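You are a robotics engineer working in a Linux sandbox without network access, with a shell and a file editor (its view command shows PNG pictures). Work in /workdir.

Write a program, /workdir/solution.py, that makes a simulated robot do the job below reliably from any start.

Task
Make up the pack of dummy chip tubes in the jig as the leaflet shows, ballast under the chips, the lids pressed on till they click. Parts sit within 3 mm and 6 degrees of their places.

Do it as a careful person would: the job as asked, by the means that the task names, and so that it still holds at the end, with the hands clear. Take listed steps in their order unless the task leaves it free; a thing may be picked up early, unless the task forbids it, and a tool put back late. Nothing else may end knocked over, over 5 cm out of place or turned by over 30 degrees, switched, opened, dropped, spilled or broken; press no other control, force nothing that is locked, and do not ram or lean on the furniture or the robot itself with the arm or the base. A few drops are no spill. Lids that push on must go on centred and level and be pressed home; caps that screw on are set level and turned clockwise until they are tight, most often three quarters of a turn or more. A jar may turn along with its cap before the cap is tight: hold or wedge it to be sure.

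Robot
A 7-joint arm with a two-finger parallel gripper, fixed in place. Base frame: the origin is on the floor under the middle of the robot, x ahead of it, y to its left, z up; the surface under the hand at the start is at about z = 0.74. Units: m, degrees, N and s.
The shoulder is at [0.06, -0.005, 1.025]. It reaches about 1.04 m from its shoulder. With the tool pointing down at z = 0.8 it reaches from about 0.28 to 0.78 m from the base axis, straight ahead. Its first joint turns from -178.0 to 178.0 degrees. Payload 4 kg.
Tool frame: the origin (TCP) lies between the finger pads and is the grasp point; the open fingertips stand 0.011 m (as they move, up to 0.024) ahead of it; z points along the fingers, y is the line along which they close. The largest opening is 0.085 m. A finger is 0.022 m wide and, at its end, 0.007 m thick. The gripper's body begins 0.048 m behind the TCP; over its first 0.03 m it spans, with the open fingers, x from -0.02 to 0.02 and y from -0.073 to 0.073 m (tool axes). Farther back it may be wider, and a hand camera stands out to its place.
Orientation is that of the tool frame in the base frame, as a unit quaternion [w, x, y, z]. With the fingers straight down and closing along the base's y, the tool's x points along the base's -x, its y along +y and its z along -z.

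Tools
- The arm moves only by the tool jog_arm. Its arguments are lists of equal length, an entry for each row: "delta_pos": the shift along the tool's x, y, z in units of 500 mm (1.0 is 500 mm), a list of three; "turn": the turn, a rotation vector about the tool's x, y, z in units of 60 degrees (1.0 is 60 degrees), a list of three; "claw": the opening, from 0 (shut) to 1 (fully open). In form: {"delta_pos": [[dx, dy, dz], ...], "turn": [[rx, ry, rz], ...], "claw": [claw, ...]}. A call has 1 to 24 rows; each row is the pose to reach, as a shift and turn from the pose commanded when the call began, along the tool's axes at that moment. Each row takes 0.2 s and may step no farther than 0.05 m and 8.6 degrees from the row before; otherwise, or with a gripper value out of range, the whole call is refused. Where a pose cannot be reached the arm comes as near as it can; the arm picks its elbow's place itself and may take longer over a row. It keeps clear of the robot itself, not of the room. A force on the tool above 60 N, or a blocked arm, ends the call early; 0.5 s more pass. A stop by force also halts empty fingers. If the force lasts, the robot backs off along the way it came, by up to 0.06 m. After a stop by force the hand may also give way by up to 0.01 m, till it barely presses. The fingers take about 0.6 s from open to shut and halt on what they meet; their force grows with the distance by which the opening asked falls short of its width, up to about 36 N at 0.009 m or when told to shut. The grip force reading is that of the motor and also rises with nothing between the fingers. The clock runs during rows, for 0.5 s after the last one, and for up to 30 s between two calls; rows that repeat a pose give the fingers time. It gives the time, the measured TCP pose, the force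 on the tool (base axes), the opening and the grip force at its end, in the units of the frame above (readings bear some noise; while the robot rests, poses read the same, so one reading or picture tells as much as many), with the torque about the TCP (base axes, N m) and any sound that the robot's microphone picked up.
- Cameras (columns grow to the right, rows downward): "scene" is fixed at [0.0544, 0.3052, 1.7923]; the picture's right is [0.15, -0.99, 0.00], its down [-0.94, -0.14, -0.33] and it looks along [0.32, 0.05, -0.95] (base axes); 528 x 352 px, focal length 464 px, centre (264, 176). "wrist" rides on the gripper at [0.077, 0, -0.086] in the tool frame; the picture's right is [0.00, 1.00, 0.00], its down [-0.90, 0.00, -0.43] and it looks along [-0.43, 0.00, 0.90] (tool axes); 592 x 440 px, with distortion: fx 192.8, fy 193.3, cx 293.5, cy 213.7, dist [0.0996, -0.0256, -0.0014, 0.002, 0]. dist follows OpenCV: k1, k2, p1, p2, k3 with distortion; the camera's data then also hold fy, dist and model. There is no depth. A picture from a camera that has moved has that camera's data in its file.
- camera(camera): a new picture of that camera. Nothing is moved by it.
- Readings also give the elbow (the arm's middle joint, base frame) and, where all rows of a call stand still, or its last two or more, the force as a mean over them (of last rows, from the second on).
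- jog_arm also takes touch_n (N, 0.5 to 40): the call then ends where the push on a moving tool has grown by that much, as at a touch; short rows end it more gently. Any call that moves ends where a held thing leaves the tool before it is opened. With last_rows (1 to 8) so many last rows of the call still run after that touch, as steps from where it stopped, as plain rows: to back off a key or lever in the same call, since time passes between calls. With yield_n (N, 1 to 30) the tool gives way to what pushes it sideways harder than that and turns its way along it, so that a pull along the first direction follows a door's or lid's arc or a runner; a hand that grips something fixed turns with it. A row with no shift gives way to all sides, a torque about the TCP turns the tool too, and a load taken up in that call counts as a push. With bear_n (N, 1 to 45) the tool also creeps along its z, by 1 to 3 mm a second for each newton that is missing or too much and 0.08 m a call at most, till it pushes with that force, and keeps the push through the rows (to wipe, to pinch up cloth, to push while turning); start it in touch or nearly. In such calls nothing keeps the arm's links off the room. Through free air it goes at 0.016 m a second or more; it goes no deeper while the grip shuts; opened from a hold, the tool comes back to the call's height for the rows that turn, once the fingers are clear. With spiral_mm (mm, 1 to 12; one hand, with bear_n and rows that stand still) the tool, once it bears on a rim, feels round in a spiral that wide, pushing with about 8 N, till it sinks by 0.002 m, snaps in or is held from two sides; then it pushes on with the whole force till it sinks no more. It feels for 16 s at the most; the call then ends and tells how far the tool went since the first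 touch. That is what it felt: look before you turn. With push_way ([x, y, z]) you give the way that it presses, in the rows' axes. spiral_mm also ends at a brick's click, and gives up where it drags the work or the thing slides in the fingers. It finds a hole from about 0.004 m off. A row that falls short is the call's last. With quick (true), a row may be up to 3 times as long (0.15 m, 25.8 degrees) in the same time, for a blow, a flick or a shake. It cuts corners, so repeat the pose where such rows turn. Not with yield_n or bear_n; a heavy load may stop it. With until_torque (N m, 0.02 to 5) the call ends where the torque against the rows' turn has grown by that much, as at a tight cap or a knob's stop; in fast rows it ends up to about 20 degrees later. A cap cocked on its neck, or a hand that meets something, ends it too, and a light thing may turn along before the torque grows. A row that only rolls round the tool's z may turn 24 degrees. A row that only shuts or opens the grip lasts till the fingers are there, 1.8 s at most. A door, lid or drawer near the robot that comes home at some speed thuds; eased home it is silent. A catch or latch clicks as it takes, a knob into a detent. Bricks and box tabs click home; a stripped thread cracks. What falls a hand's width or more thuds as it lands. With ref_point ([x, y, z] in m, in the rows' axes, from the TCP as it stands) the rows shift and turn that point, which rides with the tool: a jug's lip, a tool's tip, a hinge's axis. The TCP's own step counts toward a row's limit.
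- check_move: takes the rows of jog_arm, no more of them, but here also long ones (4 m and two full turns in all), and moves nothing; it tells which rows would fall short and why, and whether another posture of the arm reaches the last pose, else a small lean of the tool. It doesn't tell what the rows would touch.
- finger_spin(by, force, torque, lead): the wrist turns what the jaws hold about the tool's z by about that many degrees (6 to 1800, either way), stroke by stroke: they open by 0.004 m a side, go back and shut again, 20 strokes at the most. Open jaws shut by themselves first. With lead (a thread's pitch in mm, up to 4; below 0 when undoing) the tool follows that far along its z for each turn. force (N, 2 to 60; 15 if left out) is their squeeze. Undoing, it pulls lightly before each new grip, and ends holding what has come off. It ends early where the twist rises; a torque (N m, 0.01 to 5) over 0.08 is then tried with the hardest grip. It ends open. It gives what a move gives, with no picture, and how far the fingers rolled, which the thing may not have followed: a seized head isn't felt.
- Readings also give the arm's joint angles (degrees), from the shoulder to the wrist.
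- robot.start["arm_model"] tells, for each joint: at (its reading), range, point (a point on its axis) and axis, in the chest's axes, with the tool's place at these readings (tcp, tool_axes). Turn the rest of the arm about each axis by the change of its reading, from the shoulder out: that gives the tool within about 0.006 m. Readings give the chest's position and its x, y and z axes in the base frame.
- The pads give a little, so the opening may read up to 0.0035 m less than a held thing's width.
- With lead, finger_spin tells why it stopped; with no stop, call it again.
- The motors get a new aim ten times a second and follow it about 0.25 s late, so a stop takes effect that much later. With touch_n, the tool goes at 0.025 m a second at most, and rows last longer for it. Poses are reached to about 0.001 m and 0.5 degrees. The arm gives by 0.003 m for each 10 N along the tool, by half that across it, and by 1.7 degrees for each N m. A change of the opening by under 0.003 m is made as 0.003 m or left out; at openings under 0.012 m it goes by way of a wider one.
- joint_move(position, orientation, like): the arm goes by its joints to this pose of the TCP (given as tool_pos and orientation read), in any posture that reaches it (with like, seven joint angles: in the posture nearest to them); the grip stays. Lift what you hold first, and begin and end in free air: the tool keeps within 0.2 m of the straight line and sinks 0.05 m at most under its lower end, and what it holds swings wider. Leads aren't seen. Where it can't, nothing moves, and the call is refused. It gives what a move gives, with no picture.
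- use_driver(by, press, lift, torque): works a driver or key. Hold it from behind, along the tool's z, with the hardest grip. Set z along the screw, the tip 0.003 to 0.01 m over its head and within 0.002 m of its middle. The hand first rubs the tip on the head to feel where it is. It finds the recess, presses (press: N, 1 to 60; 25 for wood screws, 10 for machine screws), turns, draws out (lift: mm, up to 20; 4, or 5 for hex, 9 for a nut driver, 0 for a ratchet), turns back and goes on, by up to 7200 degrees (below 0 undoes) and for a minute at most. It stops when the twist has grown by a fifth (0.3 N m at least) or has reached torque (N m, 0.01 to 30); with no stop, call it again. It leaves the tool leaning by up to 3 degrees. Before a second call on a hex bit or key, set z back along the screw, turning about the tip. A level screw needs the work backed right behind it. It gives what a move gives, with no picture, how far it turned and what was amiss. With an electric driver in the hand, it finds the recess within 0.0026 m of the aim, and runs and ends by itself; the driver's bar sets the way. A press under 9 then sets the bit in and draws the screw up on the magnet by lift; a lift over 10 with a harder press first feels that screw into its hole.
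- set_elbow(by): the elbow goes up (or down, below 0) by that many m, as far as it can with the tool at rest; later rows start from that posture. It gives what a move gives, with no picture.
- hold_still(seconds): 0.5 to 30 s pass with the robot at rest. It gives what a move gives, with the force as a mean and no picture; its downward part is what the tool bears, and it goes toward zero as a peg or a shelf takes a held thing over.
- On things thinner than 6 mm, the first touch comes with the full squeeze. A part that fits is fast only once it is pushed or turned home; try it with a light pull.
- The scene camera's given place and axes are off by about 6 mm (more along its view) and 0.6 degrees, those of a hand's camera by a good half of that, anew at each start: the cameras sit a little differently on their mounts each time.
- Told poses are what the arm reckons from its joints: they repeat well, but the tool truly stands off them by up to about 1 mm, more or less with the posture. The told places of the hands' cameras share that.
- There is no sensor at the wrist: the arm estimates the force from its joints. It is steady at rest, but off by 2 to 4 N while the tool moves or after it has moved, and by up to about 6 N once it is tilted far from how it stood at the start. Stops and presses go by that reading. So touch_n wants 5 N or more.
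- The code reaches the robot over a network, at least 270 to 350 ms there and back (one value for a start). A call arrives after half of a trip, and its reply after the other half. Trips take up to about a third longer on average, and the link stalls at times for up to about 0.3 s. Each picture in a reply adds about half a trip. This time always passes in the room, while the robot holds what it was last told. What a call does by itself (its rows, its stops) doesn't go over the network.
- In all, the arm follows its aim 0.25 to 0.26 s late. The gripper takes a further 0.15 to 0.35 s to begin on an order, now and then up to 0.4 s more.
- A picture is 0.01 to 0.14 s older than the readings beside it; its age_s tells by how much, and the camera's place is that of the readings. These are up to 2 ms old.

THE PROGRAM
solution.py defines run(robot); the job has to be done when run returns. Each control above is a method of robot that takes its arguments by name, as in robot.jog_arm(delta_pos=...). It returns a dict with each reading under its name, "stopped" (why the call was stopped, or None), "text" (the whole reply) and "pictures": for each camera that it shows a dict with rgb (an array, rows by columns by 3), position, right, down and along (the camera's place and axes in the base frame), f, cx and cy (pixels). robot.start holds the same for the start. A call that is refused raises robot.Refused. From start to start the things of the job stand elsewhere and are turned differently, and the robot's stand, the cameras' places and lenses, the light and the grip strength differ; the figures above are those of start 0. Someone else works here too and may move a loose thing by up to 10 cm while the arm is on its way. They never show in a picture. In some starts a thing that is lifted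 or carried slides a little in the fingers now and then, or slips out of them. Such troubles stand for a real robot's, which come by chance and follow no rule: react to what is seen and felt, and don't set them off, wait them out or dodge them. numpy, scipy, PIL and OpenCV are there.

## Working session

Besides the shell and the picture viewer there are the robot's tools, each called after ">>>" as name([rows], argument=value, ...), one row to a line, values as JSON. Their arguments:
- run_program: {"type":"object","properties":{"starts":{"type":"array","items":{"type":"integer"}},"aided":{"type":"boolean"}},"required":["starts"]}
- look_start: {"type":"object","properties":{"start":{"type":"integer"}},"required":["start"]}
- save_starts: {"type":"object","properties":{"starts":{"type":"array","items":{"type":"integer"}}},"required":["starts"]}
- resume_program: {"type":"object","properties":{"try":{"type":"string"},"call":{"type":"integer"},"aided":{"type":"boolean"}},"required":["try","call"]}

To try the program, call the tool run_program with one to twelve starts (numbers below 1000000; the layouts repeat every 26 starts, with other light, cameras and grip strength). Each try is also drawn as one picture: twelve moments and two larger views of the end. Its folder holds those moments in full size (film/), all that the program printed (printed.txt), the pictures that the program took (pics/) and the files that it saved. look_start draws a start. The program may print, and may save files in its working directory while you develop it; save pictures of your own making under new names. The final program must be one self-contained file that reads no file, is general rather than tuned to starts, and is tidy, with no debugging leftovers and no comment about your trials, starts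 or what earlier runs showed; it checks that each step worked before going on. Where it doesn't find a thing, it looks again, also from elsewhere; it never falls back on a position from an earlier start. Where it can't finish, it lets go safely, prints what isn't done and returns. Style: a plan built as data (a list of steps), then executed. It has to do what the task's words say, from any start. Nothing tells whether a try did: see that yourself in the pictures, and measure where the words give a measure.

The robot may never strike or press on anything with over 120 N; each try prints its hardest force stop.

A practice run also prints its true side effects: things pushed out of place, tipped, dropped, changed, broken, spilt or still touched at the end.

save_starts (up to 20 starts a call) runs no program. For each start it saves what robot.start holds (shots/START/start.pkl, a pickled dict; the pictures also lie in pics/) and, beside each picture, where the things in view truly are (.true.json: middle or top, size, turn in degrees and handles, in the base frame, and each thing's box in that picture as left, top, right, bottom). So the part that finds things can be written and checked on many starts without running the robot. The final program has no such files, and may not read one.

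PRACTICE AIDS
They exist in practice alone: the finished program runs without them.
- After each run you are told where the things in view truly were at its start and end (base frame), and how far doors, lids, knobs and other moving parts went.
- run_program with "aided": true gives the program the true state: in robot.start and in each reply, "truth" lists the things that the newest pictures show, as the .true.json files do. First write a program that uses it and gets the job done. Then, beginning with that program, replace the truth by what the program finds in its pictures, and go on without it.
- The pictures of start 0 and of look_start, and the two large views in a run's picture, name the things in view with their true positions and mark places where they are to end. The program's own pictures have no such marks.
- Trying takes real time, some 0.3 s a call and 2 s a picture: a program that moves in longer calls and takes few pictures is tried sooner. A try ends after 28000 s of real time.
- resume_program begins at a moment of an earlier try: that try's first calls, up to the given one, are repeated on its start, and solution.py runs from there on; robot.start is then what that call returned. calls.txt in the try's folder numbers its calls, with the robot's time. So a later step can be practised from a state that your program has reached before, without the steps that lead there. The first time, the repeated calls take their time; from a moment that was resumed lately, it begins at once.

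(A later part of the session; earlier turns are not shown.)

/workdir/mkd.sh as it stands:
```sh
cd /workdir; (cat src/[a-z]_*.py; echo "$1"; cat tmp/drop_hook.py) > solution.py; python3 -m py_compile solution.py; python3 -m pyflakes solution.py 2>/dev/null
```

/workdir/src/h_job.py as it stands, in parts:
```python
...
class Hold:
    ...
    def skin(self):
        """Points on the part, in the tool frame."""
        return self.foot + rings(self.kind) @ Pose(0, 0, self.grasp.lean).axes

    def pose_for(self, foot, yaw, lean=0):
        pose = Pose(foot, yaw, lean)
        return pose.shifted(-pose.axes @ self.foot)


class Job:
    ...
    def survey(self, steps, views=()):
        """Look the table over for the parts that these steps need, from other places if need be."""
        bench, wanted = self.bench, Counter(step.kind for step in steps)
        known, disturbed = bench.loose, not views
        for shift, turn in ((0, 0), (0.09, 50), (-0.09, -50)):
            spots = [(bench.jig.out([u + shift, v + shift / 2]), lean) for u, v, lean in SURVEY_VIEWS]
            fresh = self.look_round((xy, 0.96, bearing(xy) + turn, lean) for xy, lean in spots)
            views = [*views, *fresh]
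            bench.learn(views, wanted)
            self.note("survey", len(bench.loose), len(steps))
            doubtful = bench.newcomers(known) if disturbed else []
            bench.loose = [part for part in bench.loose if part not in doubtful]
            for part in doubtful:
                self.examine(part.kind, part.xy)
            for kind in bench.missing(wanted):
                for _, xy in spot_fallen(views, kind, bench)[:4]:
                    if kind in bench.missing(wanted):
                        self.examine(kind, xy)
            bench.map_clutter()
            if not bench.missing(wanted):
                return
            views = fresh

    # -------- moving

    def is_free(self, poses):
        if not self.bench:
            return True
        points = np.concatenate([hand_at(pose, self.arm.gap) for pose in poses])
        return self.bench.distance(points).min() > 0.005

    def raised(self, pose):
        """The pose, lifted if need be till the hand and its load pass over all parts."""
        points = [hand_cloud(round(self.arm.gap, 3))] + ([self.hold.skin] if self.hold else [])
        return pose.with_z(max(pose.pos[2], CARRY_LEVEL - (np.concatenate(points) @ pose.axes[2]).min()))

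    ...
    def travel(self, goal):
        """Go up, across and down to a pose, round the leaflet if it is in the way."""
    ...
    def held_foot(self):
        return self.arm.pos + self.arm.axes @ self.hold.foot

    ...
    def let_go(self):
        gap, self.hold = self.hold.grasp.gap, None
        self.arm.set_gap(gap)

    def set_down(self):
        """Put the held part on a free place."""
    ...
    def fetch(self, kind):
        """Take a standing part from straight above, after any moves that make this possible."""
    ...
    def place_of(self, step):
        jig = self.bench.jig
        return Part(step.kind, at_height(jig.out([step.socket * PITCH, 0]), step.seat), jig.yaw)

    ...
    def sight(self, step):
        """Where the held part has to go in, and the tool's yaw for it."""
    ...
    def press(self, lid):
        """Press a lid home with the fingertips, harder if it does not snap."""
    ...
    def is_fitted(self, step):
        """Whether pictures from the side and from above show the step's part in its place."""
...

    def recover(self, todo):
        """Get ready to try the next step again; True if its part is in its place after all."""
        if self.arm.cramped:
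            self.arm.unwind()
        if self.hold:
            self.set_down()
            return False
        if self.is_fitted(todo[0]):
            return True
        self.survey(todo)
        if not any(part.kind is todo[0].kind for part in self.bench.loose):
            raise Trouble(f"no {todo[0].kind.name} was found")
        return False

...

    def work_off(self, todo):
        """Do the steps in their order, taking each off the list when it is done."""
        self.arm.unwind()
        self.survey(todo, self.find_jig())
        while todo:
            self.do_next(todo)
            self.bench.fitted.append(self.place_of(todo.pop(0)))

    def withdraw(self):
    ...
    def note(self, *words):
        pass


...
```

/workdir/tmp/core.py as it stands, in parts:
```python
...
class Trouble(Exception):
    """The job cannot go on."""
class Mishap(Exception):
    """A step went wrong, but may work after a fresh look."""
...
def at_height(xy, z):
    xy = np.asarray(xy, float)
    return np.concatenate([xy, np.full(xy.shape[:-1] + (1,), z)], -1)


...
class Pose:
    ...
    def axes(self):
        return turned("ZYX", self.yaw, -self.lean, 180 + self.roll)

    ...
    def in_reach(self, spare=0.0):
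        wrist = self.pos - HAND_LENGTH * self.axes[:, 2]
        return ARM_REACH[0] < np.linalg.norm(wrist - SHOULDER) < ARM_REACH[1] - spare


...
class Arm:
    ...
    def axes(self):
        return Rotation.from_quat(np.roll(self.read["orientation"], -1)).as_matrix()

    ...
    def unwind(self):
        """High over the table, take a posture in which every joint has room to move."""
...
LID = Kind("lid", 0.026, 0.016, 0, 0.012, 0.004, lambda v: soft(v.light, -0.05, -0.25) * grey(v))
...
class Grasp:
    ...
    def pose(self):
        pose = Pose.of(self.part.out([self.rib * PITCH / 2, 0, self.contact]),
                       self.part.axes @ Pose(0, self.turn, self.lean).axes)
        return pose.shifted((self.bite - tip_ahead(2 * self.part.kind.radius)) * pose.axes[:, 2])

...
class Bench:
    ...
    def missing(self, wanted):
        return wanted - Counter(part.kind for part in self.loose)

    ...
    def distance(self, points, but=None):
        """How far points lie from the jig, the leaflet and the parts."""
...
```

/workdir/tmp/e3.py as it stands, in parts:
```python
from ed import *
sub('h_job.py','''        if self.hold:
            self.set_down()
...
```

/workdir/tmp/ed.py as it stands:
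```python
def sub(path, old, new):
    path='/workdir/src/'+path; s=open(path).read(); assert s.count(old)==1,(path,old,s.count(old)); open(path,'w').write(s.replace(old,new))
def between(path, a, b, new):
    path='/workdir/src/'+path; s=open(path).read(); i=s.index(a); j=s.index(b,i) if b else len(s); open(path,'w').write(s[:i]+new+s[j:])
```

>>> run_program(starts=[5,10,14,15,17], aided=true)

```text
start 5: the program ran to its end; ended at 472 s after 228 calls; force stops 0; side effects: none; picture: runs/023_start5/film.png
truly, at the start (base frame, m): plain tube middle [0.392, 0.341, 0.787], turned -118.0 degrees; pink sleeve middle [0.643, 0.243, 0.774], turned 137.0 degrees; ballast weight middle [0.377, 0.155, 0.765], turned -49.0 degrees; fake chip stack middle [0.58, -0.035, 0.758], turned 73.0 degrees; plain tube middle [0.657, 0.553, 0.787], turned -142.0 degrees; green sleeve middle [0.422, 0.449, 0.774], turned 148.0 degrees; ballast weight middle [0.742, -0.083, 0.765], turned -78.0 degrees; fake chip stack middle [0.646, 0.043, 0.758], turned -7.0 degrees; plain tube middle [0.572, 0.408, 0.787], turned -118.0 degrees; blue sleeve middle [0.566, 0.523, 0.774], turned -176.0 degrees; ballast weight middle [0.553, 0.071, 0.765], turned -77.0 degrees; fake chip stack middle [0.397, 0.088, 0.758], turned 171.0 degrees; tube carrier middle [0.49, 0.237, 0.754], turned -90.0 degrees; tube lid middle [0.424, -0.142, 0.748], turned -87.0 degrees; tube lid middle [0.654, 0.153, 0.748], turned -129.0 degrees; tube lid middle [0.619, -0.141, 0.748], turned 3.0 degrees
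truly, at the end (base frame, m): plain tube middle [0.568, 0.305, 0.795], turned -99.0 degrees; pink sleeve middle [0.567, 0.305, 0.791], turned 174.0 degrees; ballast weight middle [0.377, 0.155, 0.765], turned -49.0 degrees; fake chip stack middle [0.58, -0.035, 0.758], turned 73.0 degrees; plain tube middle [0.566, 0.156, 0.795], turned -122.0 degrees; green sleeve middle [0.567, 0.157, 0.791], turned 170.0 degrees; ballast weight middle [0.742, -0.083, 0.765], turned -78.0 degrees; fake chip stack middle [0.646, 0.043, 0.758], turned -7.0 degrees; plain tube middle [0.567, 0.231, 0.795], turned -98.0 degrees; blue sleeve middle [0.566, 0.523, 0.774], turned -176.0 degrees; ballast weight middle [0.553, 0.071, 0.765], turned -77.0 degrees; fake chip stack middle [0.397, 0.088, 0.758], turned 171.0 degrees; tube carrier middle [0.49, 0.237, 0.754], turned -90.0 degrees; tube lid middle [0.424, -0.142, 0.748], turned -87.0 degrees; tube lid middle [0.654, 0.153, 0.748], turned -129.0 degrees; tube lid middle [0.619, -0.141, 0.748], turned 3.0 degrees
pink sleeve (left): the pink sleeve has moved in the fingers
green sleeve (middle): the green sleeve slipped out of the fingers
Stopped: no green sleeve was found. Not done: green sleeve (middle), blue sleeve (right), ballast (left), ballast (middle), ballast (right), chip stack (left), chip stack (middle), chip stack (right), carrier (middle), lid (left), lid (middle), lid (right).

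start 10: the program ran to its end; ended at 1029 s after 498 calls; force stops 0; side effects: none; picture: runs/023_start10/film.png
truly, at the start (base frame, m): plain tube middle [0.478, 0.421, 0.787], turned 98.0 degrees; pink sleeve middle [0.659, 0.331, 0.774], turned 109.0 degrees; ballast weight middle [0.492, 0.038, 0.765], turned 164.0 degrees; fake chip stack middle [0.705, 0.084, 0.758], turned -146.0 degrees; plain tube middle [0.436, 0.548, 0.787], turned 18.0 degrees; green sleeve middle [0.759, 0.474, 0.774], turned -150.0 degrees; ballast weight middle [0.582, -0.21, 0.765], turned -77.0 degrees; fake chip stack middle [0.597, -0.063, 0.758], turned 96.0 degrees; plain tube middle [0.588, 0.426, 0.787], turned -147.0 degrees; blue sleeve middle [0.555, 0.562, 0.774], turned 163.0 degrees; ballast weight middle [0.697, 0.189, 0.765], turned 28.0 degrees; fake chip stack middle [0.708, -0.051, 0.758], turned -151.0 degrees; tube carrier middle [0.537, 0.25, 0.754], turned 91.0 degrees; tube lid middle [0.52, -0.136, 0.748], turned 34.0 degrees; tube lid middle [0.829, -0.147, 0.748], turned 93.0 degrees; tube lid middle [0.597, 0.016, 0.748], turned 84.0 degrees
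truly, at the end (base frame, m): pink sleeve middle [0.618, 0.254, 0.791], turned 142.0 degrees; green sleeve middle [0.617, 0.181, 0.791], turned -125.0 degrees; blue sleeve middle [0.617, 0.107, 0.791], turned 177.0 degrees; tube carrier middle [0.617, 0.18, 0.839], turned 90.0 degrees; tube lid middle [0.618, 0.254, 0.839], turned 109.0 degrees; tube lid middle [0.617, 0.106, 0.839], turned 167.0 degrees; tube lid middle [0.617, 0.181, 0.839], turned -99.0 degrees; tube pack leaflet middle [0.862, 0.159, 0.873], turned -92.0 degrees
tube (left): the tube is not where it was
green sleeve (middle): the green sleeve slipped out of the fingers
The pack is made up.

start 14: the program ran to its end; ended at 838 s after 403 calls; force stops 0; side effects: none; picture: runs/023_start14/film.png
truly, at the start (base frame, m): plain tube middle [0.227, 0.416, 0.787], turned -126.0 degrees; pink sleeve middle [0.198, 0.584, 0.774], turned -119.0 degrees; ballast weight middle [0.36, 0.278, 0.765], turned 82.0 degrees; fake chip stack middle [0.509, 0.171, 0.758], turned 105.0 degrees; plain tube middle [0.3, 0.556, 0.787], turned -145.0 degrees; green sleeve middle [0.156, 0.497, 0.774], turned 84.0 degrees; ballast weight middle [0.533, 0.255, 0.765], turned 64.0 degrees; fake chip stack middle [0.617, 0.319, 0.758], turned 33.0 degrees; plain tube middle [0.366, 0.61, 0.787], turned 18.0 degrees; blue sleeve middle [0.177, 0.67, 0.774], turned 51.0 degrees; ballast weight middle [0.481, 0.497, 0.765], turned -122.0 degrees; fake chip stack middle [0.706, 0.296, 0.758], turned -109.0 degrees; tube carrier middle [0.392, 0.357, 0.754], turned 135.0 degrees; tube lid middle [0.553, 0.109, 0.748], turned 134.0 degrees; tube lid middle [0.55, 0.444, 0.748], turned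 48.0 degrees; tube lid middle [0.665, 0.191, 0.748], turned 168.0 degrees
truly, at the end (base frame, m): pink sleeve middle [0.398, 0.475, 0.791], turned -84.0 degrees; green sleeve middle [0.451, 0.422, 0.791], turned 114.0 degrees; blue sleeve middle [0.502, 0.371, 0.791], turned 79.0 degrees; tube carrier middle [0.451, 0.422, 0.839], turned 135.0 degrees; tube lid middle [0.398, 0.475, 0.839], turned -134.0 degrees; tube lid middle [0.503, 0.37, 0.839], turned 144.0 degrees; tube lid middle [0.451, 0.423, 0.839], turned -103.0 degrees; tube pack leaflet middle [0.693, 0.547, 0.873], turned -42.0 degrees
The pack is made up.

start 15: the program ran to its end; ended at 955 s after 484 calls; force stops 0; side effects: none; picture: runs/023_start15/film.png
truly, at the start (base frame, m): plain tube middle [0.264, 0.753, 0.787], turned -30.0 degrees; pink sleeve middle [0.052, 0.742, 0.774], turned 60.0 degrees; ballast weight middle [0.425, 0.404, 0.765], turned -124.0 degrees; fake chip stack middle [0.438, 0.502, 0.758], turned 58.0 degrees; plain tube middle [0.145, 0.559, 0.787], turned 8.0 degrees; green sleeve middle [0.04, 0.52, 0.774], turned -132.0 degrees; ballast weight middle [0.574, 0.276, 0.765], turned -17.0 degrees; fake chip stack middle [0.351, 0.225, 0.758], turned 134.0 degrees; plain tube middle [0.305, 0.645, 0.787], turned 17.0 degrees; blue sleeve middle [0.001, 0.618, 0.774], turned 54.0 degrees; ballast weight middle [0.44, 0.164, 0.765], turned -164.0 degrees; fake chip stack middle [0.589, 0.188, 0.758], turned -103.0 degrees; tube carrier middle [0.26, 0.426, 0.754], turned -38.0 degrees; tube lid middle [0.562, 0.376, 0.748], turned -136.0 degrees; tube lid middle [0.497, 0.209, 0.748], turned -50.0 degrees; tube lid middle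 [0.452, 0.275, 0.748], turned -108.0 degrees
truly, at the end (base frame, m): pink sleeve middle [0.256, 0.546, 0.791], turned 102.0 degrees; green sleeve middle [0.308, 0.494, 0.791], turned -113.0 degrees; tube carrier middle [0.309, 0.494, 0.839], turned -45.0 degrees; tube lid middle [0.257, 0.546, 0.839], turned -65.0 degrees; tube lid middle [0.361, 0.441, 0.839], turned 32.0 degrees; tube lid middle [0.308, 0.494, 0.839], turned -55.0 degrees; tube pack leaflet middle [0.559, 0.634, 0.873], turned -39.0 degrees
tube (left): the tube has moved in the fingers
pink sleeve (left): the pink sleeve has moved in the fingers
blue sleeve (right): the fingers missed the blue sleeve
The pack is made up.

start 17: the program ran to its end; ended at 1015 s after 489 calls; force stops 0; side effects: none; picture: runs/023_start17/film.png
truly, at the start (base frame, m): plain tube middle [0.506, 0.391, 0.787], turned -73.0 degrees; pink sleeve middle [0.737, 0.605, 0.774], turned -86.0 degrees; ballast weight middle [0.534, 0.064, 0.765], turned 36.0 degrees; fake chip stack middle [0.489, -0.031, 0.758], turned 81.0 degrees; plain tube middle [0.565, 0.484, 0.787], turned -167.0 degrees; green sleeve middle [0.646, 0.469, 0.774], turned -64.0 degrees; ballast weight middle [0.679, 0.272, 0.765], turned -166.0 degrees; fake chip stack middle [0.698, 0.184, 0.758], turned 89.0 degrees; plain tube middle [0.684, 0.365, 0.787], turned 161.0 degrees; blue sleeve middle [0.469, 0.557, 0.774], turned -93.0 degrees; ballast weight middle [0.655, 0.02, 0.765], turned 74.0 degrees; fake chip stack middle [0.65, 0.083, 0.758], turned 9.0 degrees; tube carrier middle [0.494, 0.215, 0.754], turned -124.0 degrees; tube lid middle [0.516, -0.195, 0.748], turned -144.0 degrees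; tube lid middle [0.557, -0.077, 0.748], turned -88.0 degrees; tube lid middle [0.765, 0.002, 0.748], turned -174.0 degrees
truly, at the end (base frame, m): pink sleeve middle [0.618, 0.304, 0.791], turned -65.0 degrees; green sleeve middle [0.617, 0.231, 0.791], turned -39.0 degrees; blue sleeve middle [0.618, 0.156, 0.791], turned -79.0 degrees; tube carrier middle [0.617, 0.23, 0.839], turned -90.0 degrees; tube lid middle [0.618, 0.231, 0.839], turned -64.0 degrees; tube lid middle [0.618, 0.304, 0.839], turned -20.0 degrees; tube lid middle [0.618, 0.156, 0.839], turned -122.0 degrees; tube pack leaflet middle [0.875, 0.286, 0.873], turned -81.0 degrees
ballast (middle): the ballast slipped out of the fingers
The pack is made up.
```

```bash
cd /workdir; grep -av " pic " runs/023_start5/notes.txt | cut -c1-200 | tail -32; for s in 10 17; do echo; grep -a -B3 -A14 "slipped" runs/023_start$s/notes.txt | grep -av " pic " | cut -c1-200; done
```

```text
t209 hold 0.25 0.4488
t210 down False [-0.2101 -0.2043  0.0997] [-1.2, 0.3, 7.7]
t218 fitted tube (right) [-0.1  0.1  0.8] 0.4721 [0.86, 0.81]
t223 see pink sleeve 0.4962 [-0.0005 -0.0005  0.    ]
t223 grasp pink sleeve [0.6424 0.2425] 0.0 pose -9.9741 0.0 -0.0 lean 0 0.051 0.008 0.069 17.8003
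t232 held 0.2762 0.5135 0.0496 9.0
t238 hold 3.0 0.5756
t238 MISHAP the pink sleeve has moved in the fingers
t238 set_down [0.5666 0.4301] 0.0 -9.9741 0.0 17.8003
t256 see pink sleeve 0.4957 [0.0005 0.0005 0.    ]
t256 grasp pink sleeve [0.5671 0.4306] 0.0 pose 29.9918 0.0 -0.0 lean 0 0.051 0.008 0.069 18.1999
t265 held 0.2138 0.4779 0.0496 11.4
t270 hold 0.25 0.768
t270 tube [0.1333 0.4   ] 0.515
t278 entry False [ 0.2485 -0.5748 -8.7994] [-0.5, 0.1, -0.5]
t278 hold 0.0 0.7981
t284 down False [ 0.9007  0.2922 -0.0023] [-1.1, -0.3, 6.4]
t292 fitted pink sleeve (left) [0.9 0.2 0.8] 0.5113 [0.19, 0.0]
t300 fitted pink sleeve (left) [0.2 0.7 1.6] 0.5134 [0.71, 0.0]
t305 see green sleeve 0.5074 [ 0.0003 -0.0005  0.    ]
t305 grasp green sleeve [0.4214 0.4482] 0.0 pose 30.0521 0.0 -0.0 lean 0 0.051 0.008 0.069 18.1995
t314 held 0.4474 0.4826 0.05 11.2
t319 hold 0.0 0.8146
t319 tube [0.4    0.2667] 0.5621
t321 STOP/HEARD stopped in row 5: the held thing left the tool; the commande  [0.5662 0.1537 0.9328] [0.567  0.2322 0.9236] 0.0469
t323 MISHAP the green sleeve slipped out of the fingers
t328 fitted green sleeve (middle) [0.1 0.5 0.4] 0.4567 [0.0, 0.0]
t336 fitted green sleeve (middle) [-0.5  0.5  0.4] 0.4583 [0.0, 0.0]
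t371 survey 11 12
t413 survey 11 12
t459 survey 11 12
t472 STOP/HEARD   [0.6885 0.5006 0.9639] [0.6874 0.4998 1.0203] 0.0697

t365 held 0.3148 0.4486 0.0496 7.7
t368 STOP/HEARD stopped in row 6: the held thing left the tool; the commande  [0.579  0.4218 0.8055] [0.5793 0.4211 0.9223] 0.0477
t370 MISHAP the green sleeve slipped out of the fingers
t376 fitted green sleeve (middle) [0.  0.6 1.2] 0.4689 [0.0, 0.0]
t384 fitted green sleeve (middle) [-0.4  0.7  0.8] 0.4555 [0.0, 0.0]

t510 held 0.7521 0.3878 0.0384 26.5
t512 STOP/HEARD stopped in row 6: the held thing left the tool; the commande  [0.653  0.0189 0.7983] [0.6539 0.0187 0.9215] 0.0291
t514 MISHAP the ballast slipped out of the fingers
t520 fitted ballast (middle) [-2.8  2.   8.4] 0.2843 [0.46, 0.25]
t528 fitted ballast (middle) [-0.3  0.6  9.6] 0.2907 [0.67, 0.28]
```

```bash
cd /workdir/tmp && cat > e4.py <<'E'
from ed import *
between('h_job.py','    def recover(self, todo):','    def work_off','''    def landing(self, todo):
        """The step at whose place a part like the next step's has come to sit, or None."""
        alike = [step for step in todo if step.seat == todo[0].seat]
        return next((step for step in alike if self.is_fitted(replace(step, kind=todo[0].kind))), None)

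    def recover(self, todo):
        """Get ready to try again; gives the step whose part has fallen into its place, if any."""
        bench, kind = self.bench, todo[0].kind
        if self.arm.cramped:
            self.arm.unwind()
        if self.hold:
            return self.set_down()
        step = self.landing(todo)
        if not step:
            if kind in self.survey(todo):
                raise Trouble(f"a {kind.name} is missing")
        elif step.kind is not kind:
            astray = self.place_of(replace(step, kind=kind))
            bench.loose = [part for part in bench.loose if part.kind is not kind] + [astray]
        else:
            return step

    def do_next(self, todo):
        """Fit the next part; gives the step that is done."""
        for attempt in range(7):
            step = todo[0]
            try:
                landed = attempt and self.recover(todo)
                if landed:
                    step = landed
                else:
                    self.fetch(step.kind)
                    self.insert(step)
                    if not self.is_fitted(step):
                        raise Mishap("it is not seen in its place")
                if step.kind is LID:
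                    self.press(self.place_of(step))
                return step
            except Mishap as mishap:
                print(f"{step}: {mishap}")
                self.note("MISHAP", mishap)
        raise Trouble(f"the {todo[0]} failed time after time")

''')
sub('h_job.py','''            self.do_next(todo)
            self.bench.fitted.append(self.place_of(todo.pop(0)))
''','''            done = self.do_next(todo)
            todo.remove(done)
            self.bench.fitted.append(self.place_of(done))
''')
sub('h_job.py','''        """Look the table over for the parts that these steps need, from other places if need be."""''','''        """Look the table over for these steps' parts, also from elsewhere; gives the kinds missing."""''')
sub('h_job.py','''            if not bench.missing(wanted):
                return
            views = fresh
''','''            if not bench.missing(wanted):
                break
            views = fresh
        return bench.missing(wanted)
''')
E
python3 e4.py
cat > drop_hook.py <<'E'

_insert=Job.insert; DROPPED=set(); RNG=[]
def insert(self, step):
    if not RNG: RNG.append(np.random.default_rng(int(abs(self.robot.start['pictures']['scene']['position'][0])*1e7)+DROP_SEED))
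    rng=RNG[0]; arm=self.arm
    if step not in DROPPED and not DROPPED.add(step) and rng.random()<DROP_P.get(step.kind.name.split()[-1],0):
        over=rng.random()<DROP_OVER
        if over and rng.random()<0.6:
            self.sight(step); self.let_go(); self.robot.hold_still(seconds=1)
            raise Mishap('FORCED at the sight pose')
        for k in range(80):
            if over: pose=self.hold.pose_for(at_height(self.place_of(step).xy+rng.uniform(-0.014,0.014,2),step.rim+rng.uniform(0.015,0.05)),self.bench.jig.yaw+step.turn,rng.uniform(-20,20))
            else: pose=self.hold.pose_for(at_height(self.held_foot()[:2],rng.uniform(0.78,0.85)),arm.aim.yaw+rng.uniform(-60,60)*(k>5),rng.choice([-1,1,1])*rng.uniform(20,45))
            if pose.in_reach() and self.raised(pose).in_reach() and self.is_free([pose]) and self.bench.distance(pose.pos+self.hold.skin@pose.axes.T).min()>0.003: break
        else: return _insert(self,step)
        self.travel(pose); self.let_go(); self.robot.hold_still(seconds=1)
        raise Mishap('FORCED '+('over the jig' if over else 'at the lift'))
    return _insert(self,step)
Job.insert=insert
E
cd ..; grep -ah -B12 "left the tool" runs/0{1,2}*/notes.txt | grep -a "held\|left the tool" | cut -c1-170; sh mkd.sh "DROP_SEED=0; DROP_OVER=0.3; DROP_P=dict(tube=0.2,sleeve=0.7,ballast=0.4,stack=0.4,lid=0.5,carrier=0)"
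```

```text
t241 held [-0.0005  0.      0.087 ] 0.0443 11.8
t243 STOP/HEARD stopped in row 5: the held thing left the tool; the commanded pose is now the measured one None [0.4249 0.4003 0.9241] 0.0407
t271 STOP/HEARD stopped in row 3: the held thing left the tool; the commanded pose is now the measured one crack [0.5354 0.2842 0.8039] 0.0504
t738 held 0.8832 0.402 0.0099 24.5
t740 STOP/HEARD stopped in row 8: the held thing left the tool; the commande thud [0.4661 0.2338 0.7812] [0.4778 0.2573 0.9126] 0.0045
t247 held 0.1591 0.6106 0.0499 11.5
t250 STOP/HEARD stopped in row 7: the held thing left the tool; the commande  [0.7542 0.4698 0.8044] [0.7384 0.4651 0.934 ] 0.0471
t96 held 0.0257 0.3767 0.0449 10.8
t104 STOP/HEARD stopped in row 6: the held thing left the tool; the commande thud [0.4536 0.4192 0.9571] [0.3974 0.4767 0.8837] 0.0415
t88 held 0.0399 0.3541 0.0447 13.0
t95 STOP/HEARD stopped in row 6: the held thing left the tool; the commande thud [0.3103 0.491  0.9519] [0.2574 0.5447 0.8869] 0.0403
t308 held 0.0685 0.4431 0.0495 9.0
t335 held 0.4661 0.4642 0.0495 7.2
t338 STOP/HEARD stopped in row 7: the held thing left the tool; the commande  [0.5686 0.4292 0.8033] [0.5681 0.4277 0.9302] 0.0473
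t584 held 1.161 0.3961 0.0384 27.6
t587 STOP/HEARD stopped in row 7: the held thing left the tool; the commande  [0.6787 0.2716 0.798 ] [0.676 0.263 0.925] 0.0283
t162 held 0.2683 0.4745 0.0445 14.5
t165 STOP/HEARD stopped in row 8: the held thing left the tool; the commande thud [0.6553 0.5463 0.8264] [0.6239 0.5035 0.9553] 0.0408
t103 held 0.1048 0.394 0.0449 10.4
t106 STOP/HEARD stopped in row 11: the held thing left the tool; the command thud [0.2281 0.4165 0.8287] [0.268  0.4312 0.9593] 0.0415
t338 held 2.9439 0.3178 0.0445 11.0
t370 held 0.609 0.3298 0.0445 10.6
t378 STOP/HEARD stopped in row 7: the held thing left the tool; the commande thud [0.5569 0.2438 0.955 ] [0.5029 0.2991 0.881 ] 0.0407
t1223 held 1.893 0.5163 0.0479 2.5
t1253 STOP/HEARD stopped in row 23: the held thing left the tool; the command  [0.3236 0.3376 1.0517] [0.3238 0.339  0.8277] 0.0479
t284 held 0.1071 0.5307 0.0446 11.5
t286 STOP/HEARD stopped in row 5: the held thing left the tool; the commande  [0.6421 0.4873 0.8277] [0.642  0.4871 0.9327] 0.0418
t286 MISHAP stopped in row 5: the held thing left the tool; the commanded pose is now the measured one
t337 held 0.1748 0.6256 0.0499 11.9
t365 held 0.3148 0.4486 0.0496 7.7
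t368 STOP/HEARD stopped in row 6: the held thing left the tool; the commande  [0.579  0.4218 0.8055] [0.5793 0.4211 0.9223] 0.0477
t510 held 0.7521 0.3878 0.0384 26.5
t512 STOP/HEARD stopped in row 6: the held thing left the tool; the commande  [0.653  0.0189 0.7983] [0.6539 0.0187 0.9215] 0.0291
t314 held 0.4474 0.4826 0.05 11.2
t321 STOP/HEARD stopped in row 5: the held thing left the tool; the commande  [0.5662 0.1537 0.9328] [0.567  0.2322 0.9236] 0.0469
```

>>> run_program(starts=[0,3], aided=true)

```text
start 0: the program ran to its end; ended at 2551 s after 1157 calls; force stops 0; side effects: none; picture: runs/024_start0/film.png
truly, at the start (base frame, m): plain tube middle [0.233, 0.667, 0.787], turned 154.0 degrees; pink sleeve middle [0.19, 0.388, 0.774], turned 117.0 degrees; ballast weight middle [0.597, 0.308, 0.765], turned 108.0 degrees; fake chip stack middle [0.412, 0.3, 0.758], turned 131.0 degrees; plain tube middle [0.437, 0.474, 0.787], turned 173.0 degrees; green sleeve middle [0.199, 0.539, 0.774], turned -156.0 degrees; ballast weight middle [0.675, 0.088, 0.765], turned 56.0 degrees; fake chip stack middle [0.632, 0.187, 0.758], turned 93.0 degrees; plain tube middle [0.242, 0.464, 0.787], turned -124.0 degrees; blue sleeve middle [0.291, 0.366, 0.774], turned -95.0 degrees; ballast weight middle [0.458, 0.25, 0.765], turned 138.0 degrees; fake chip stack middle [0.593, 0.069, 0.758], turned -115.0 degrees; tube carrier middle [0.409, 0.167, 0.754], turned 150.0 degrees; tube lid middle [0.668, -0.034, 0.748], turned -162.0 degrees; tube lid middle [0.82, 0.219, 0.748], turned -61.0 degrees; tube lid middle [0.742, 0.134, 0.748], turned -154.0 degrees
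truly, at the end (base frame, m): pink sleeve middle [0.399, 0.404, 0.791], turned 142.0 degrees; green sleeve middle [0.45, 0.353, 0.791], turned -123.0 degrees; blue sleeve middle [0.502, 0.3, 0.791], turned -11.0 degrees; tube carrier middle [0.451, 0.352, 0.839], turned 135.0 degrees; tube lid middle [0.451, 0.352, 0.839], turned -55.0 degrees; tube lid middle [0.503, 0.3, 0.839], turned -146.0 degrees; tube lid middle [0.399, 0.404, 0.839], turned -59.0 degrees; tube pack leaflet middle [0.61, 0.52, 0.873], turned -46.0 degrees
tube (right): the tube slipped out of the fingers
pink sleeve (left): FORCED at the lift
green sleeve (middle): FORCED at the lift
blue sleeve (right): FORCED at the lift
blue sleeve (right): the arm fell short
blue sleeve (right): the blue sleeve has moved in the fingers
ballast (left): the ballast slipped out of the fingers
ballast (right): the arm fell short
chip stack (left): FORCED at the lift
chip stack (middle): FORCED over the jig
chip stack (right): the fingers missed the chip stack
chip stack (right): the fingers missed the chip stack
chip stack (right): the fingers missed the chip stack
chip stack (right): FORCED at the lift
lid (right): FORCED at the sight pose
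The pack is made up.

start 3: the program ran to its end; ended at 1273 s after 607 calls; force stops 0; side effects: none; picture: runs/024_start3/film.png
truly, at the start (base frame, m): plain tube middle [0.591, 0.409, 0.787], turned -166.0 degrees; pink sleeve middle [0.695, 0.457, 0.774], turned 5.0 degrees; ballast weight middle [0.706, -0.005, 0.765], turned -96.0 degrees; fake chip stack middle [0.735, 0.153, 0.758], turned 163.0 degrees; plain tube middle [0.651, 0.331, 0.787], turned -3.0 degrees; green sleeve middle [0.735, 0.305, 0.774], turned 136.0 degrees; ballast weight middle [0.507, 0.328, 0.765], turned 94.0 degrees; fake chip stack middle [0.758, -0.173, 0.758], turned -120.0 degrees; plain tube middle [0.829, 0.53, 0.787], turned -163.0 degrees; blue sleeve middle [0.58, 0.49, 0.774], turned 15.0 degrees; ballast weight middle [0.537, -0.155, 0.765], turned 75.0 degrees; fake chip stack middle [0.669, -0.218, 0.758], turned 159.0 degrees; tube carrier middle [0.575, 0.206, 0.754], turned -89.0 degrees; tube lid middle [0.739, 0.076, 0.748], turned 163.0 degrees; tube lid middle [0.617, -0.062, 0.748], turned -129.0 degrees; tube lid middle [0.553, 0.026, 0.748], turned 161.0 degrees
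truly, at the end (base frame, m): pink sleeve middle [0.667, 0.255, 0.791], turned 35.0 degrees; fake chip stack middle [0.667, 0.18, 0.82], turned -115.0 degrees; plain tube middle [0.668, 0.18, 0.795], turned 11.0 degrees; green sleeve middle [0.667, 0.181, 0.791], turned 163.0 degrees; fake chip stack middle [0.668, 0.105, 0.82], turned -49.0 degrees; plain tube middle [0.668, 0.106, 0.795], turned -134.0 degrees; blue sleeve middle [0.668, 0.106, 0.791], turned 34.0 degrees; tube carrier middle [0.667, 0.18, 0.839], turned -90.0 degrees; tube lid middle [0.739, 0.076, 0.748], turned 163.0 degrees; tube lid middle [0.668, 0.254, 0.839], turned -62.0 degrees; tube lid middle [0.588, 0.031, 0.748], turned 161.0 degrees; tube pack leaflet middle [0.922, 0.222, 0.873], turned -80.0 degrees
tube (right): FORCED at the lift
green sleeve (middle): FORCED at the lift
lid (middle): FORCED at the lift
lid (middle): it did not snap on
lid (middle): it did not snap on
lid (middle): it did not snap on
lid (middle): stopped in row 2: the held thing left the tool; the commanded pose is now the measured one
lid (middle): it did not snap on
lid (middle): stopped in row 2: the held thing left the tool; the commanded pose is now the measured one
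Stopped: the lid (middle) failed time after time. Not done: lid (middle), lid (right).
```

```bash
cd /workdir; grep -a "MISHAP\|examine\|survey\|set_down\|STOP\|grasp" runs/024_start0/notes.txt | cut -c1-170 | awk '{print}' | grep -av "grasp.* 0.0 pose [-0-9.]* 0.0 -*0.0 lean 0 " ; echo; grep -av " pic " runs/024_start3/notes.txt | cut -c1-200 | tail -42
```

```text
t48 pic 8 survey
t51 pic 9 survey
t54 pic 10 survey
t58 pic 11 survey
t62 pic 12 survey
t65 pic 13 survey
t69 pic 14 survey
t72 pic 15 survey
t76 pic 16 survey
t79 pic 17 survey
t79 survey 16 16
t174 grasp tube [0.2335 0.6663] 0.0 pose 30.1753 10.0 -0.0 lean 10 0.073 0.008 0.063 13.1982
t183 set_down [0.21   0.6479] 0.0 30.279 10.0 13.1972
t212 STOP/HEARD stopped in row 8: the held thing left the tool; the commande thud [0.2104 0.6491 0.8273] [0.2497 0.6022 0.9552] 0.0407
t214 MISHAP the tube slipped out of the fingers
t235 pic 38 survey
t238 pic 39 survey
t242 pic 40 survey
t245 pic 41 survey
t249 pic 42 survey
t252 pic 43 survey
t256 pic 44 survey
t259 pic 45 survey
t263 pic 46 survey
t266 pic 47 survey
t266 survey 14 14
t276 pic 48 examine
t280 pic 49 examine
t283 pic 50 examine
t286 pic 51 examine
t286 examine tube [0.2092 0.6499] (array([0.2637, 0.604 , 0.7885]), -88, 0.8)
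t300 pic 52 examine
t304 pic 53 examine
t307 pic 54 examine
t310 pic 55 examine
t310 examine tube [0.2637 0.604 ] (array([0.2636, 0.6033, 0.7875]), 0, 0.0)
t376 STOP/HEARD  thud [0.1882 0.4307 0.8833] [0.1882 0.4308 0.8834] 0.0695
t376 MISHAP FORCED at the lift
t430 pic 75 survey
t434 pic 76 survey
t437 pic 77 survey
t441 pic 78 survey
t444 pic 79 survey
t448 pic 80 survey
t452 pic 81 survey
t455 pic 82 survey
t459 pic 83 survey
t462 pic 84 survey
t462 survey 13 13
t472 pic 85 examine
t476 pic 86 examine
t479 pic 87 examine
t482 pic 88 examine
t482 examine pink sleeve [0.2019 0.3864] (array([0.2024, 0.3864, 0.774 ]), 0, 0.0)
t548 MISHAP FORCED at the lift
t587 pic 105 survey
t590 pic 106 survey
t594 pic 107 survey
t597 pic 108 survey
t601 pic 109 survey
t604 pic 110 survey
t608 pic 111 survey
t612 pic 112 survey
t615 pic 113 survey
t619 pic 114 survey
t619 survey 12 12
t627 pic 115 examine
t630 pic 116 examine
t634 pic 117 examine
t637 pic 118 examine
t637 examine green sleeve [0.197  0.5445] (array([0.1972, 0.5443, 0.774 ]), 0, 0.0)
t697 grasp blue sleeve [0.2909 0.3642] 0.0 pose 30.0613 -0.0 -0.0 lean 0 0.051 0.008 0.069 18.1994
t714 MISHAP FORCED at the lift
t735 pic 133 survey
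t739 pic 134 survey
t742 pic 135 survey
t746 pic 136 survey
t749 pic 137 survey
t753 pic 138 survey
t757 pic 139 survey
t760 pic 140 survey
t764 pic 141 survey
t767 pic 142 survey
t767 survey 10 11
t776 pic 143 examine
t779 pic 144 examine
t782 pic 145 examine
t786 pic 146 examine
t786 examine blue sleeve [0.1987 0.4612] (array([0.2031, 0.482 , 0.7659]), 63, 88.9)
t797 pic 147 examine
t801 pic 148 examine
t804 pic 149 examine
t807 pic 150 examine
t807 examine blue sleeve [0.2031 0.482 ] (array([0.2008, 0.4769, 0.7657]), 63, 89.1)
t820 grasp blue sleeve [0.2008 0.4769] 89.1322 pose -3.5057 -35.0 -0.0 lean 54.1322 0.051 0.008 0.077 11.9649
t830 set_down [0.21   0.4782] 0.0 -34.1568 54.1322 9.7452
t835 STOP/HEARD   [0.2116 0.4996 0.777 ] [0.2028 0.4808 0.9376] 0.0498
t835 MISHAP the arm fell short
t841 set_down [0.21   0.4782] 0.0 -34.1568 54.1322 9.7452
t887 MISHAP the blue sleeve has moved in the fingers
t887 set_down [0.21   0.4782] 0.0 29.9011 0.0 18.199
t963 STOP/HEARD stopped in row 7: the held thing left the tool; the commande  [0.6742 0.0876 0.7982] [0.6745 0.0878 0.9248] 0.0293
t965 MISHAP the ballast slipped out of the fingers
t1018 pic 176 survey
t1022 pic 177 survey
t1025 pic 178 survey
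t1029 pic 179 survey
t1032 pic 180 survey
t1036 pic 181 survey
t1039 pic 182 survey
t1043 pic 183 survey
t1046 pic 184 survey
t1050 pic 185 survey
t1050 survey 10 10
t1061 pic 186 examine
t1064 pic 187 examine
t1068 pic 188 examine
t1071 pic 189 examine
t1071 examine ballast [0.6866 0.0564] (array([0.6933, 0.0492, 0.7596]), 115, np.float64(89.8))
t1164 pic 202 examine
t1168 pic 203 examine
t1171 pic 204 examine
t1174 pic 205 examine
t1174 examine ballast [0.6933 0.0492] (array([0.6935, 0.0492, 0.7595]), 116, np.float64(90.0))
t1186 grasp ballast [0.6935 0.0492] 89.9769 pose -70.0491 48.0 0.0 lean -41.9769 0.044 0.008 0.065 6.1389
t1196 set_down [0.6908 0.0539] 0.0 -99.2339 -41.9769 10.31
t1217 STOP/HEARD   [0.6902 0.0446 0.7956] [0.6886 0.0482 0.8902] 0.0578
t1217 MISHAP the arm fell short
t1218 STOP/HEARD   [0.6886 0.0482 0.8902] [0.6884 0.0482 0.8945] 0.0578
t1244 pic 211 survey
t1247 pic 212 survey
t1251 pic 213 survey
t1254 pic 214 survey
t1258 pic 215 survey
t1262 pic 216 survey
t1265 pic 217 survey
t1268 pic 218 survey
t1272 pic 219 survey
t1276 pic 220 survey
t1276 survey 8 8
t1345 MISHAP FORCED at the lift
t1401 pic 241 survey
t1404 pic 242 survey
t1408 pic 243 survey
t1411 pic 244 survey
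t1415 pic 245 survey
t1419 pic 246 survey
t1422 pic 247 survey
t1426 pic 248 survey
t1429 pic 249 survey
t1433 pic 250 survey
t1433 survey 7 7
t1443 pic 251 examine
t1446 pic 252 examine
t1450 pic 253 examine
t1453 pic 254 examine
t1453 examine chip stack [0.6714 0.0949] (array([0.67  , 0.0946, 0.758 ]), 0, 0.0)
t1523 MISHAP FORCED over the jig
t1560 pic 271 survey
t1563 pic 272 survey
t1567 pic 273 survey
t1570 pic 274 survey
t1574 pic 275 survey
t1578 pic 276 survey
t1581 pic 277 survey
t1585 pic 278 survey
t1588 pic 279 survey
t1592 pic 280 survey
t1592 survey 5 6
t1600 pic 281 examine
t1604 pic 282 examine
t1607 pic 283 examine
t1610 pic 284 examine
t1610 examine chip stack [0.4561 0.3679] (array([0.4709, 0.4156, 0.7622]), 44, np.float64(80.6))
t1622 pic 285 examine
t1625 pic 286 examine
t1628 pic 287 examine
t1631 pic 288 examine
t1631 examine chip stack [0.4709 0.4156] (array([0.4723, 0.417 , 0.7595]), -45, np.float64(89.9))
t1645 grasp chip stack [0.4723 0.417 ] 89.9111 pose 93.3766 -0.0 20.0 lean -89.9054 0.018 0.004 0.065 -10.419
t1656 set_down [0.3514 0.5348] 90 93.3794 0.0946 -0.8433
t1682 grasp chip stack [0.4121 0.2994] 0.0 pose -19.9824 -0.0 -0.0 lean 0 0.032 0.008 0.057 15.4077
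t1726 pic 296 examine
t1730 pic 297 examine
t1733 pic 298 examine
t1736 pic 299 examine
t1736 examine chip stack [0.3514 0.5348] (array([0.3514, 0.5341, 0.758 ]), 0, 0.0)
t1759 MISHAP the fingers missed the chip stack
t1780 pic 305 survey
t1783 pic 306 survey
t1786 pic 307 survey
t1790 pic 308 survey
t1794 pic 309 survey
t1797 pic 310 survey
t1801 pic 311 survey
t1805 pic 312 survey
t1808 pic 313 survey
t1812 pic 314 survey
t1812 survey 5 5
t1819 pic 315 examine
t1822 pic 316 examine
t1825 pic 317 examine
t1828 pic 318 examine
t1828 examine chip stack [0.3521 0.5341] (array([0.3526, 0.5338, 0.758 ]), 0, 0.0)
t1852 MISHAP the fingers missed the chip stack
t1872 pic 325 survey
t1876 pic 326 survey
t1879 pic 327 survey
t1883 pic 328 survey
t1886 pic 329 survey
t1890 pic 330 survey
t1894 pic 331 survey
t1897 pic 332 survey
t1901 pic 333 survey
t1904 pic 334 survey
t1904 survey 5 5
t1911 pic 335 examine
t1914 pic 336 examine
t1918 pic 337 examine
t1921 pic 338 examine
t1921 examine chip stack [0.3562 0.5336] (array([0.3566, 0.5334, 0.758 ]), 0, 0.0)
t1944 MISHAP the fingers missed the chip stack
t1964 pic 345 survey
t1968 pic 346 survey
t1972 pic 347 survey
t1975 pic 348 survey
t1979 pic 349 survey
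t1982 pic 350 survey
t1986 pic 351 survey
t1990 pic 352 survey
t1993 pic 353 survey
t1996 pic 354 survey
t1996 survey 5 5
t2003 pic 355 examine
t2007 pic 356 examine
t2010 pic 357 examine
t2013 pic 358 examine
t2013 examine chip stack [0.3605 0.5341] (array([0.3599, 0.5341, 0.758 ]), 0, 0.0)
t2033 STOP/HEARD stopped in row 3: the held thing left the tool; the commande  [0.3642 0.5396 0.7871] [0.3642 0.5398 0.7872] 0.0399
t2040 MISHAP FORCED at the lift
t2062 pic 365 survey
t2065 pic 366 survey
t2069 pic 367 survey
t2072 pic 368 survey
t2076 pic 369 survey
t2079 pic 370 survey
t2083 pic 371 survey
t2087 pic 372 survey
t2090 pic 373 survey
t2094 pic 374 survey
t2094 survey 5 5
t2100 pic 375 examine
t2104 pic 376 examine
t2107 pic 377 examine
t2110 pic 378 examine
t2110 examine chip stack [0.3634 0.5174] (array([0.3628, 0.5169, 0.7599]), -179, np.float64(88.6))
t2121 pic 379 examine
t2124 pic 380 examine
t2127 pic 381 examine
t2130 pic 382 examine
t2130 examine chip stack [0.3628 0.5169] (array([0.3627, 0.517 , 0.7596]), 177, np.float64(89.6))
t2144 grasp chip stack [0.3627 0.517 ] 89.6104 pose 119.9834 -35.0 -0.0 lean 54.6104 0.032 0.008 0.065 11.4002
t2154 set_down [0.3514 0.5348] 0.0 -0.0169 54.6104 8.5922
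t2366 grasp lid [0.8201 0.2183] 0.0 pose 30.184 20.0 -0.0 lean 20 0.0153 0.008 0.07 12.1982
t2377 set_down [0.705  0.1812] 0.0 30.359 20.0 12.1964
t2415 STOP/HEARD  thud [0.5584 0.2454 0.8941] [0.5583 0.2454 0.8942] 0.0703
t2415 MISHAP FORCED at the sight pose
t2436 pic 417 survey
t2440 pic 418 survey
t2443 pic 419 survey
t2447 pic 420 survey
t2450 pic 421 survey
t2454 pic 422 survey
t2458 pic 423 survey
t2461 pic 424 survey
t2464 pic 425 survey
t2468 pic 426 survey
t2468 survey 1 1
t2475 pic 427 examine
t2478 pic 428 examine
t2482 pic 429 examine
t2485 pic 430 examine
t2485 examine lid [0.5606 0.2431] (array([0.5604, 0.2428, 0.748 ]), 0, 0.0)

t974 tube [-0.5333 -0.0333] 0.6552
t982 entry False [-0.0767  0.145  -8.5916] [-1.1, 0.2, 1.4]
t982 hold -0.25 0.5882
t984 down False [0.2593 0.2793 0.8101] [-3.0, -0.1, 7.9]
t992 fitted lid (left) [-0.8 -0.6  1.2] 0.572 [1.0, 1.0]
t1004 press snap [-0.0005  0.0012 -0.0001] [-0.7, 0.7, 1.4]
t1010 see lid 0.6162 [-0.0008  0.0005  0.    ]
t1010 grasp lid [0.5522 0.0266] 0.0 pose -0.0591 0.0 -0.0 lean 0 0.012 0.008 0.07 17.8994
t1020 held 0.9999 0.422 0.0515 19.9
t1027 MISHAP FORCED at the lift
t1036 fitted lid (middle) [ -2.175  -3.425 -11.3  ] 0.3275 [0.49, 0.14]
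t1044 fitted lid (middle) [ 1.9 -2.7 -5.6] 0.2985 [0.33, 0.45]
t1058 press  [ 0.0003  0.0014 -0.0111] [-6.7, -2.8, 24.7]
t1069 press  [ 0.0014  0.0013 -0.0113] [-7.6, -4.5, 36.1]
t1070 MISHAP it did not snap on
t1076 fitted lid (middle) [ -1.2  -3.9 -12. ] 0.3443 [0.46, 0.03]
t1083 fitted lid (middle) [ 0.1 -2.6 -1.6] 0.3109 [0.36, 0.42]
t1097 press  [ 0.0003  0.0009 -0.0108] [-3.7, -0.7, 24.9]
t1108 press  [ 0.001   0.0012 -0.0111] [-8.0, -2.6, 37.4]
t1109 MISHAP it did not snap on
t1114 fitted lid (middle) [  2.025  -2.8   -11.   ] 0.322 [0.45, 0.12]
t1122 fitted lid (middle) [ 2.7 -2.9 -5.2] 0.3029 [0.34, 0.38]
t1136 press  [ 0.0001  0.001  -0.0111] [-5.1, -0.7, 24.5]
t1148 press  [ 0.0013  0.0012 -0.0111] [-9.1, -1.9, 37.3]
t1150 MISHAP it did not snap on
t1155 fitted lid (middle) [ -1.6    -3.225 -10.7  ] 0.2993 [0.46, 0.1]
t1163 fitted lid (middle) [ 2.9 -3.  -4.8] 0.3036 [0.32, 0.38]
t1177 press  [-0.0006  0.001  -0.01  ] [-1.3, -1.3, 1.0]
t1188 press  [-0.0004  0.0012 -0.0108] [-9.9, -2.0, 35.2]
t1189 STOP/HEARD stopped in row 2: the held thing left the tool; the commande  [0.6663 0.1815 0.8607] [0.6661 0.1811 0.8612] 0.0195
t1189 MISHAP stopped in row 2: the held thing left the tool; the commanded pose is now the measured one
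t1195 fitted lid (middle) [  2.1  -2.5 -10.8] 0.3103 [0.47, 0.19]
t1202 fitted lid (middle) [ 2.7 -2.8 -5.2] 0.3199 [0.29, 0.4]
t1216 press  [ 0.0015  0.0014 -0.011 ] [-7.0, -2.3, 24.0]
t1228 press  [ 0.0009  0.0011 -0.0111] [-15.3, -4.5, 38.9]
t1230 MISHAP it did not snap on
t1235 fitted lid (middle) [-1.575 -1.4   -8.2  ] 0.2981 [0.48, 0.12]
t1242 fitted lid (middle) [ 2.9 -3.2 -4.8] 0.3245 [0.28, 0.4]
t1257 press  [-0.0003  0.0012 -0.0105] [-6.8, -1.9, 22.5]
t1268 press  [ 0.0018  0.0012 -0.0111] [-8.4, -2.2, 36.7]
t1270 STOP/HEARD stopped in row 2: the held thing left the tool; the commande  [0.6685 0.1815 0.8604] [0.667  0.1809 0.861 ] 0.0195
t1270 MISHAP stopped in row 2: the held thing left the tool; the commanded pose is now the measured one
```

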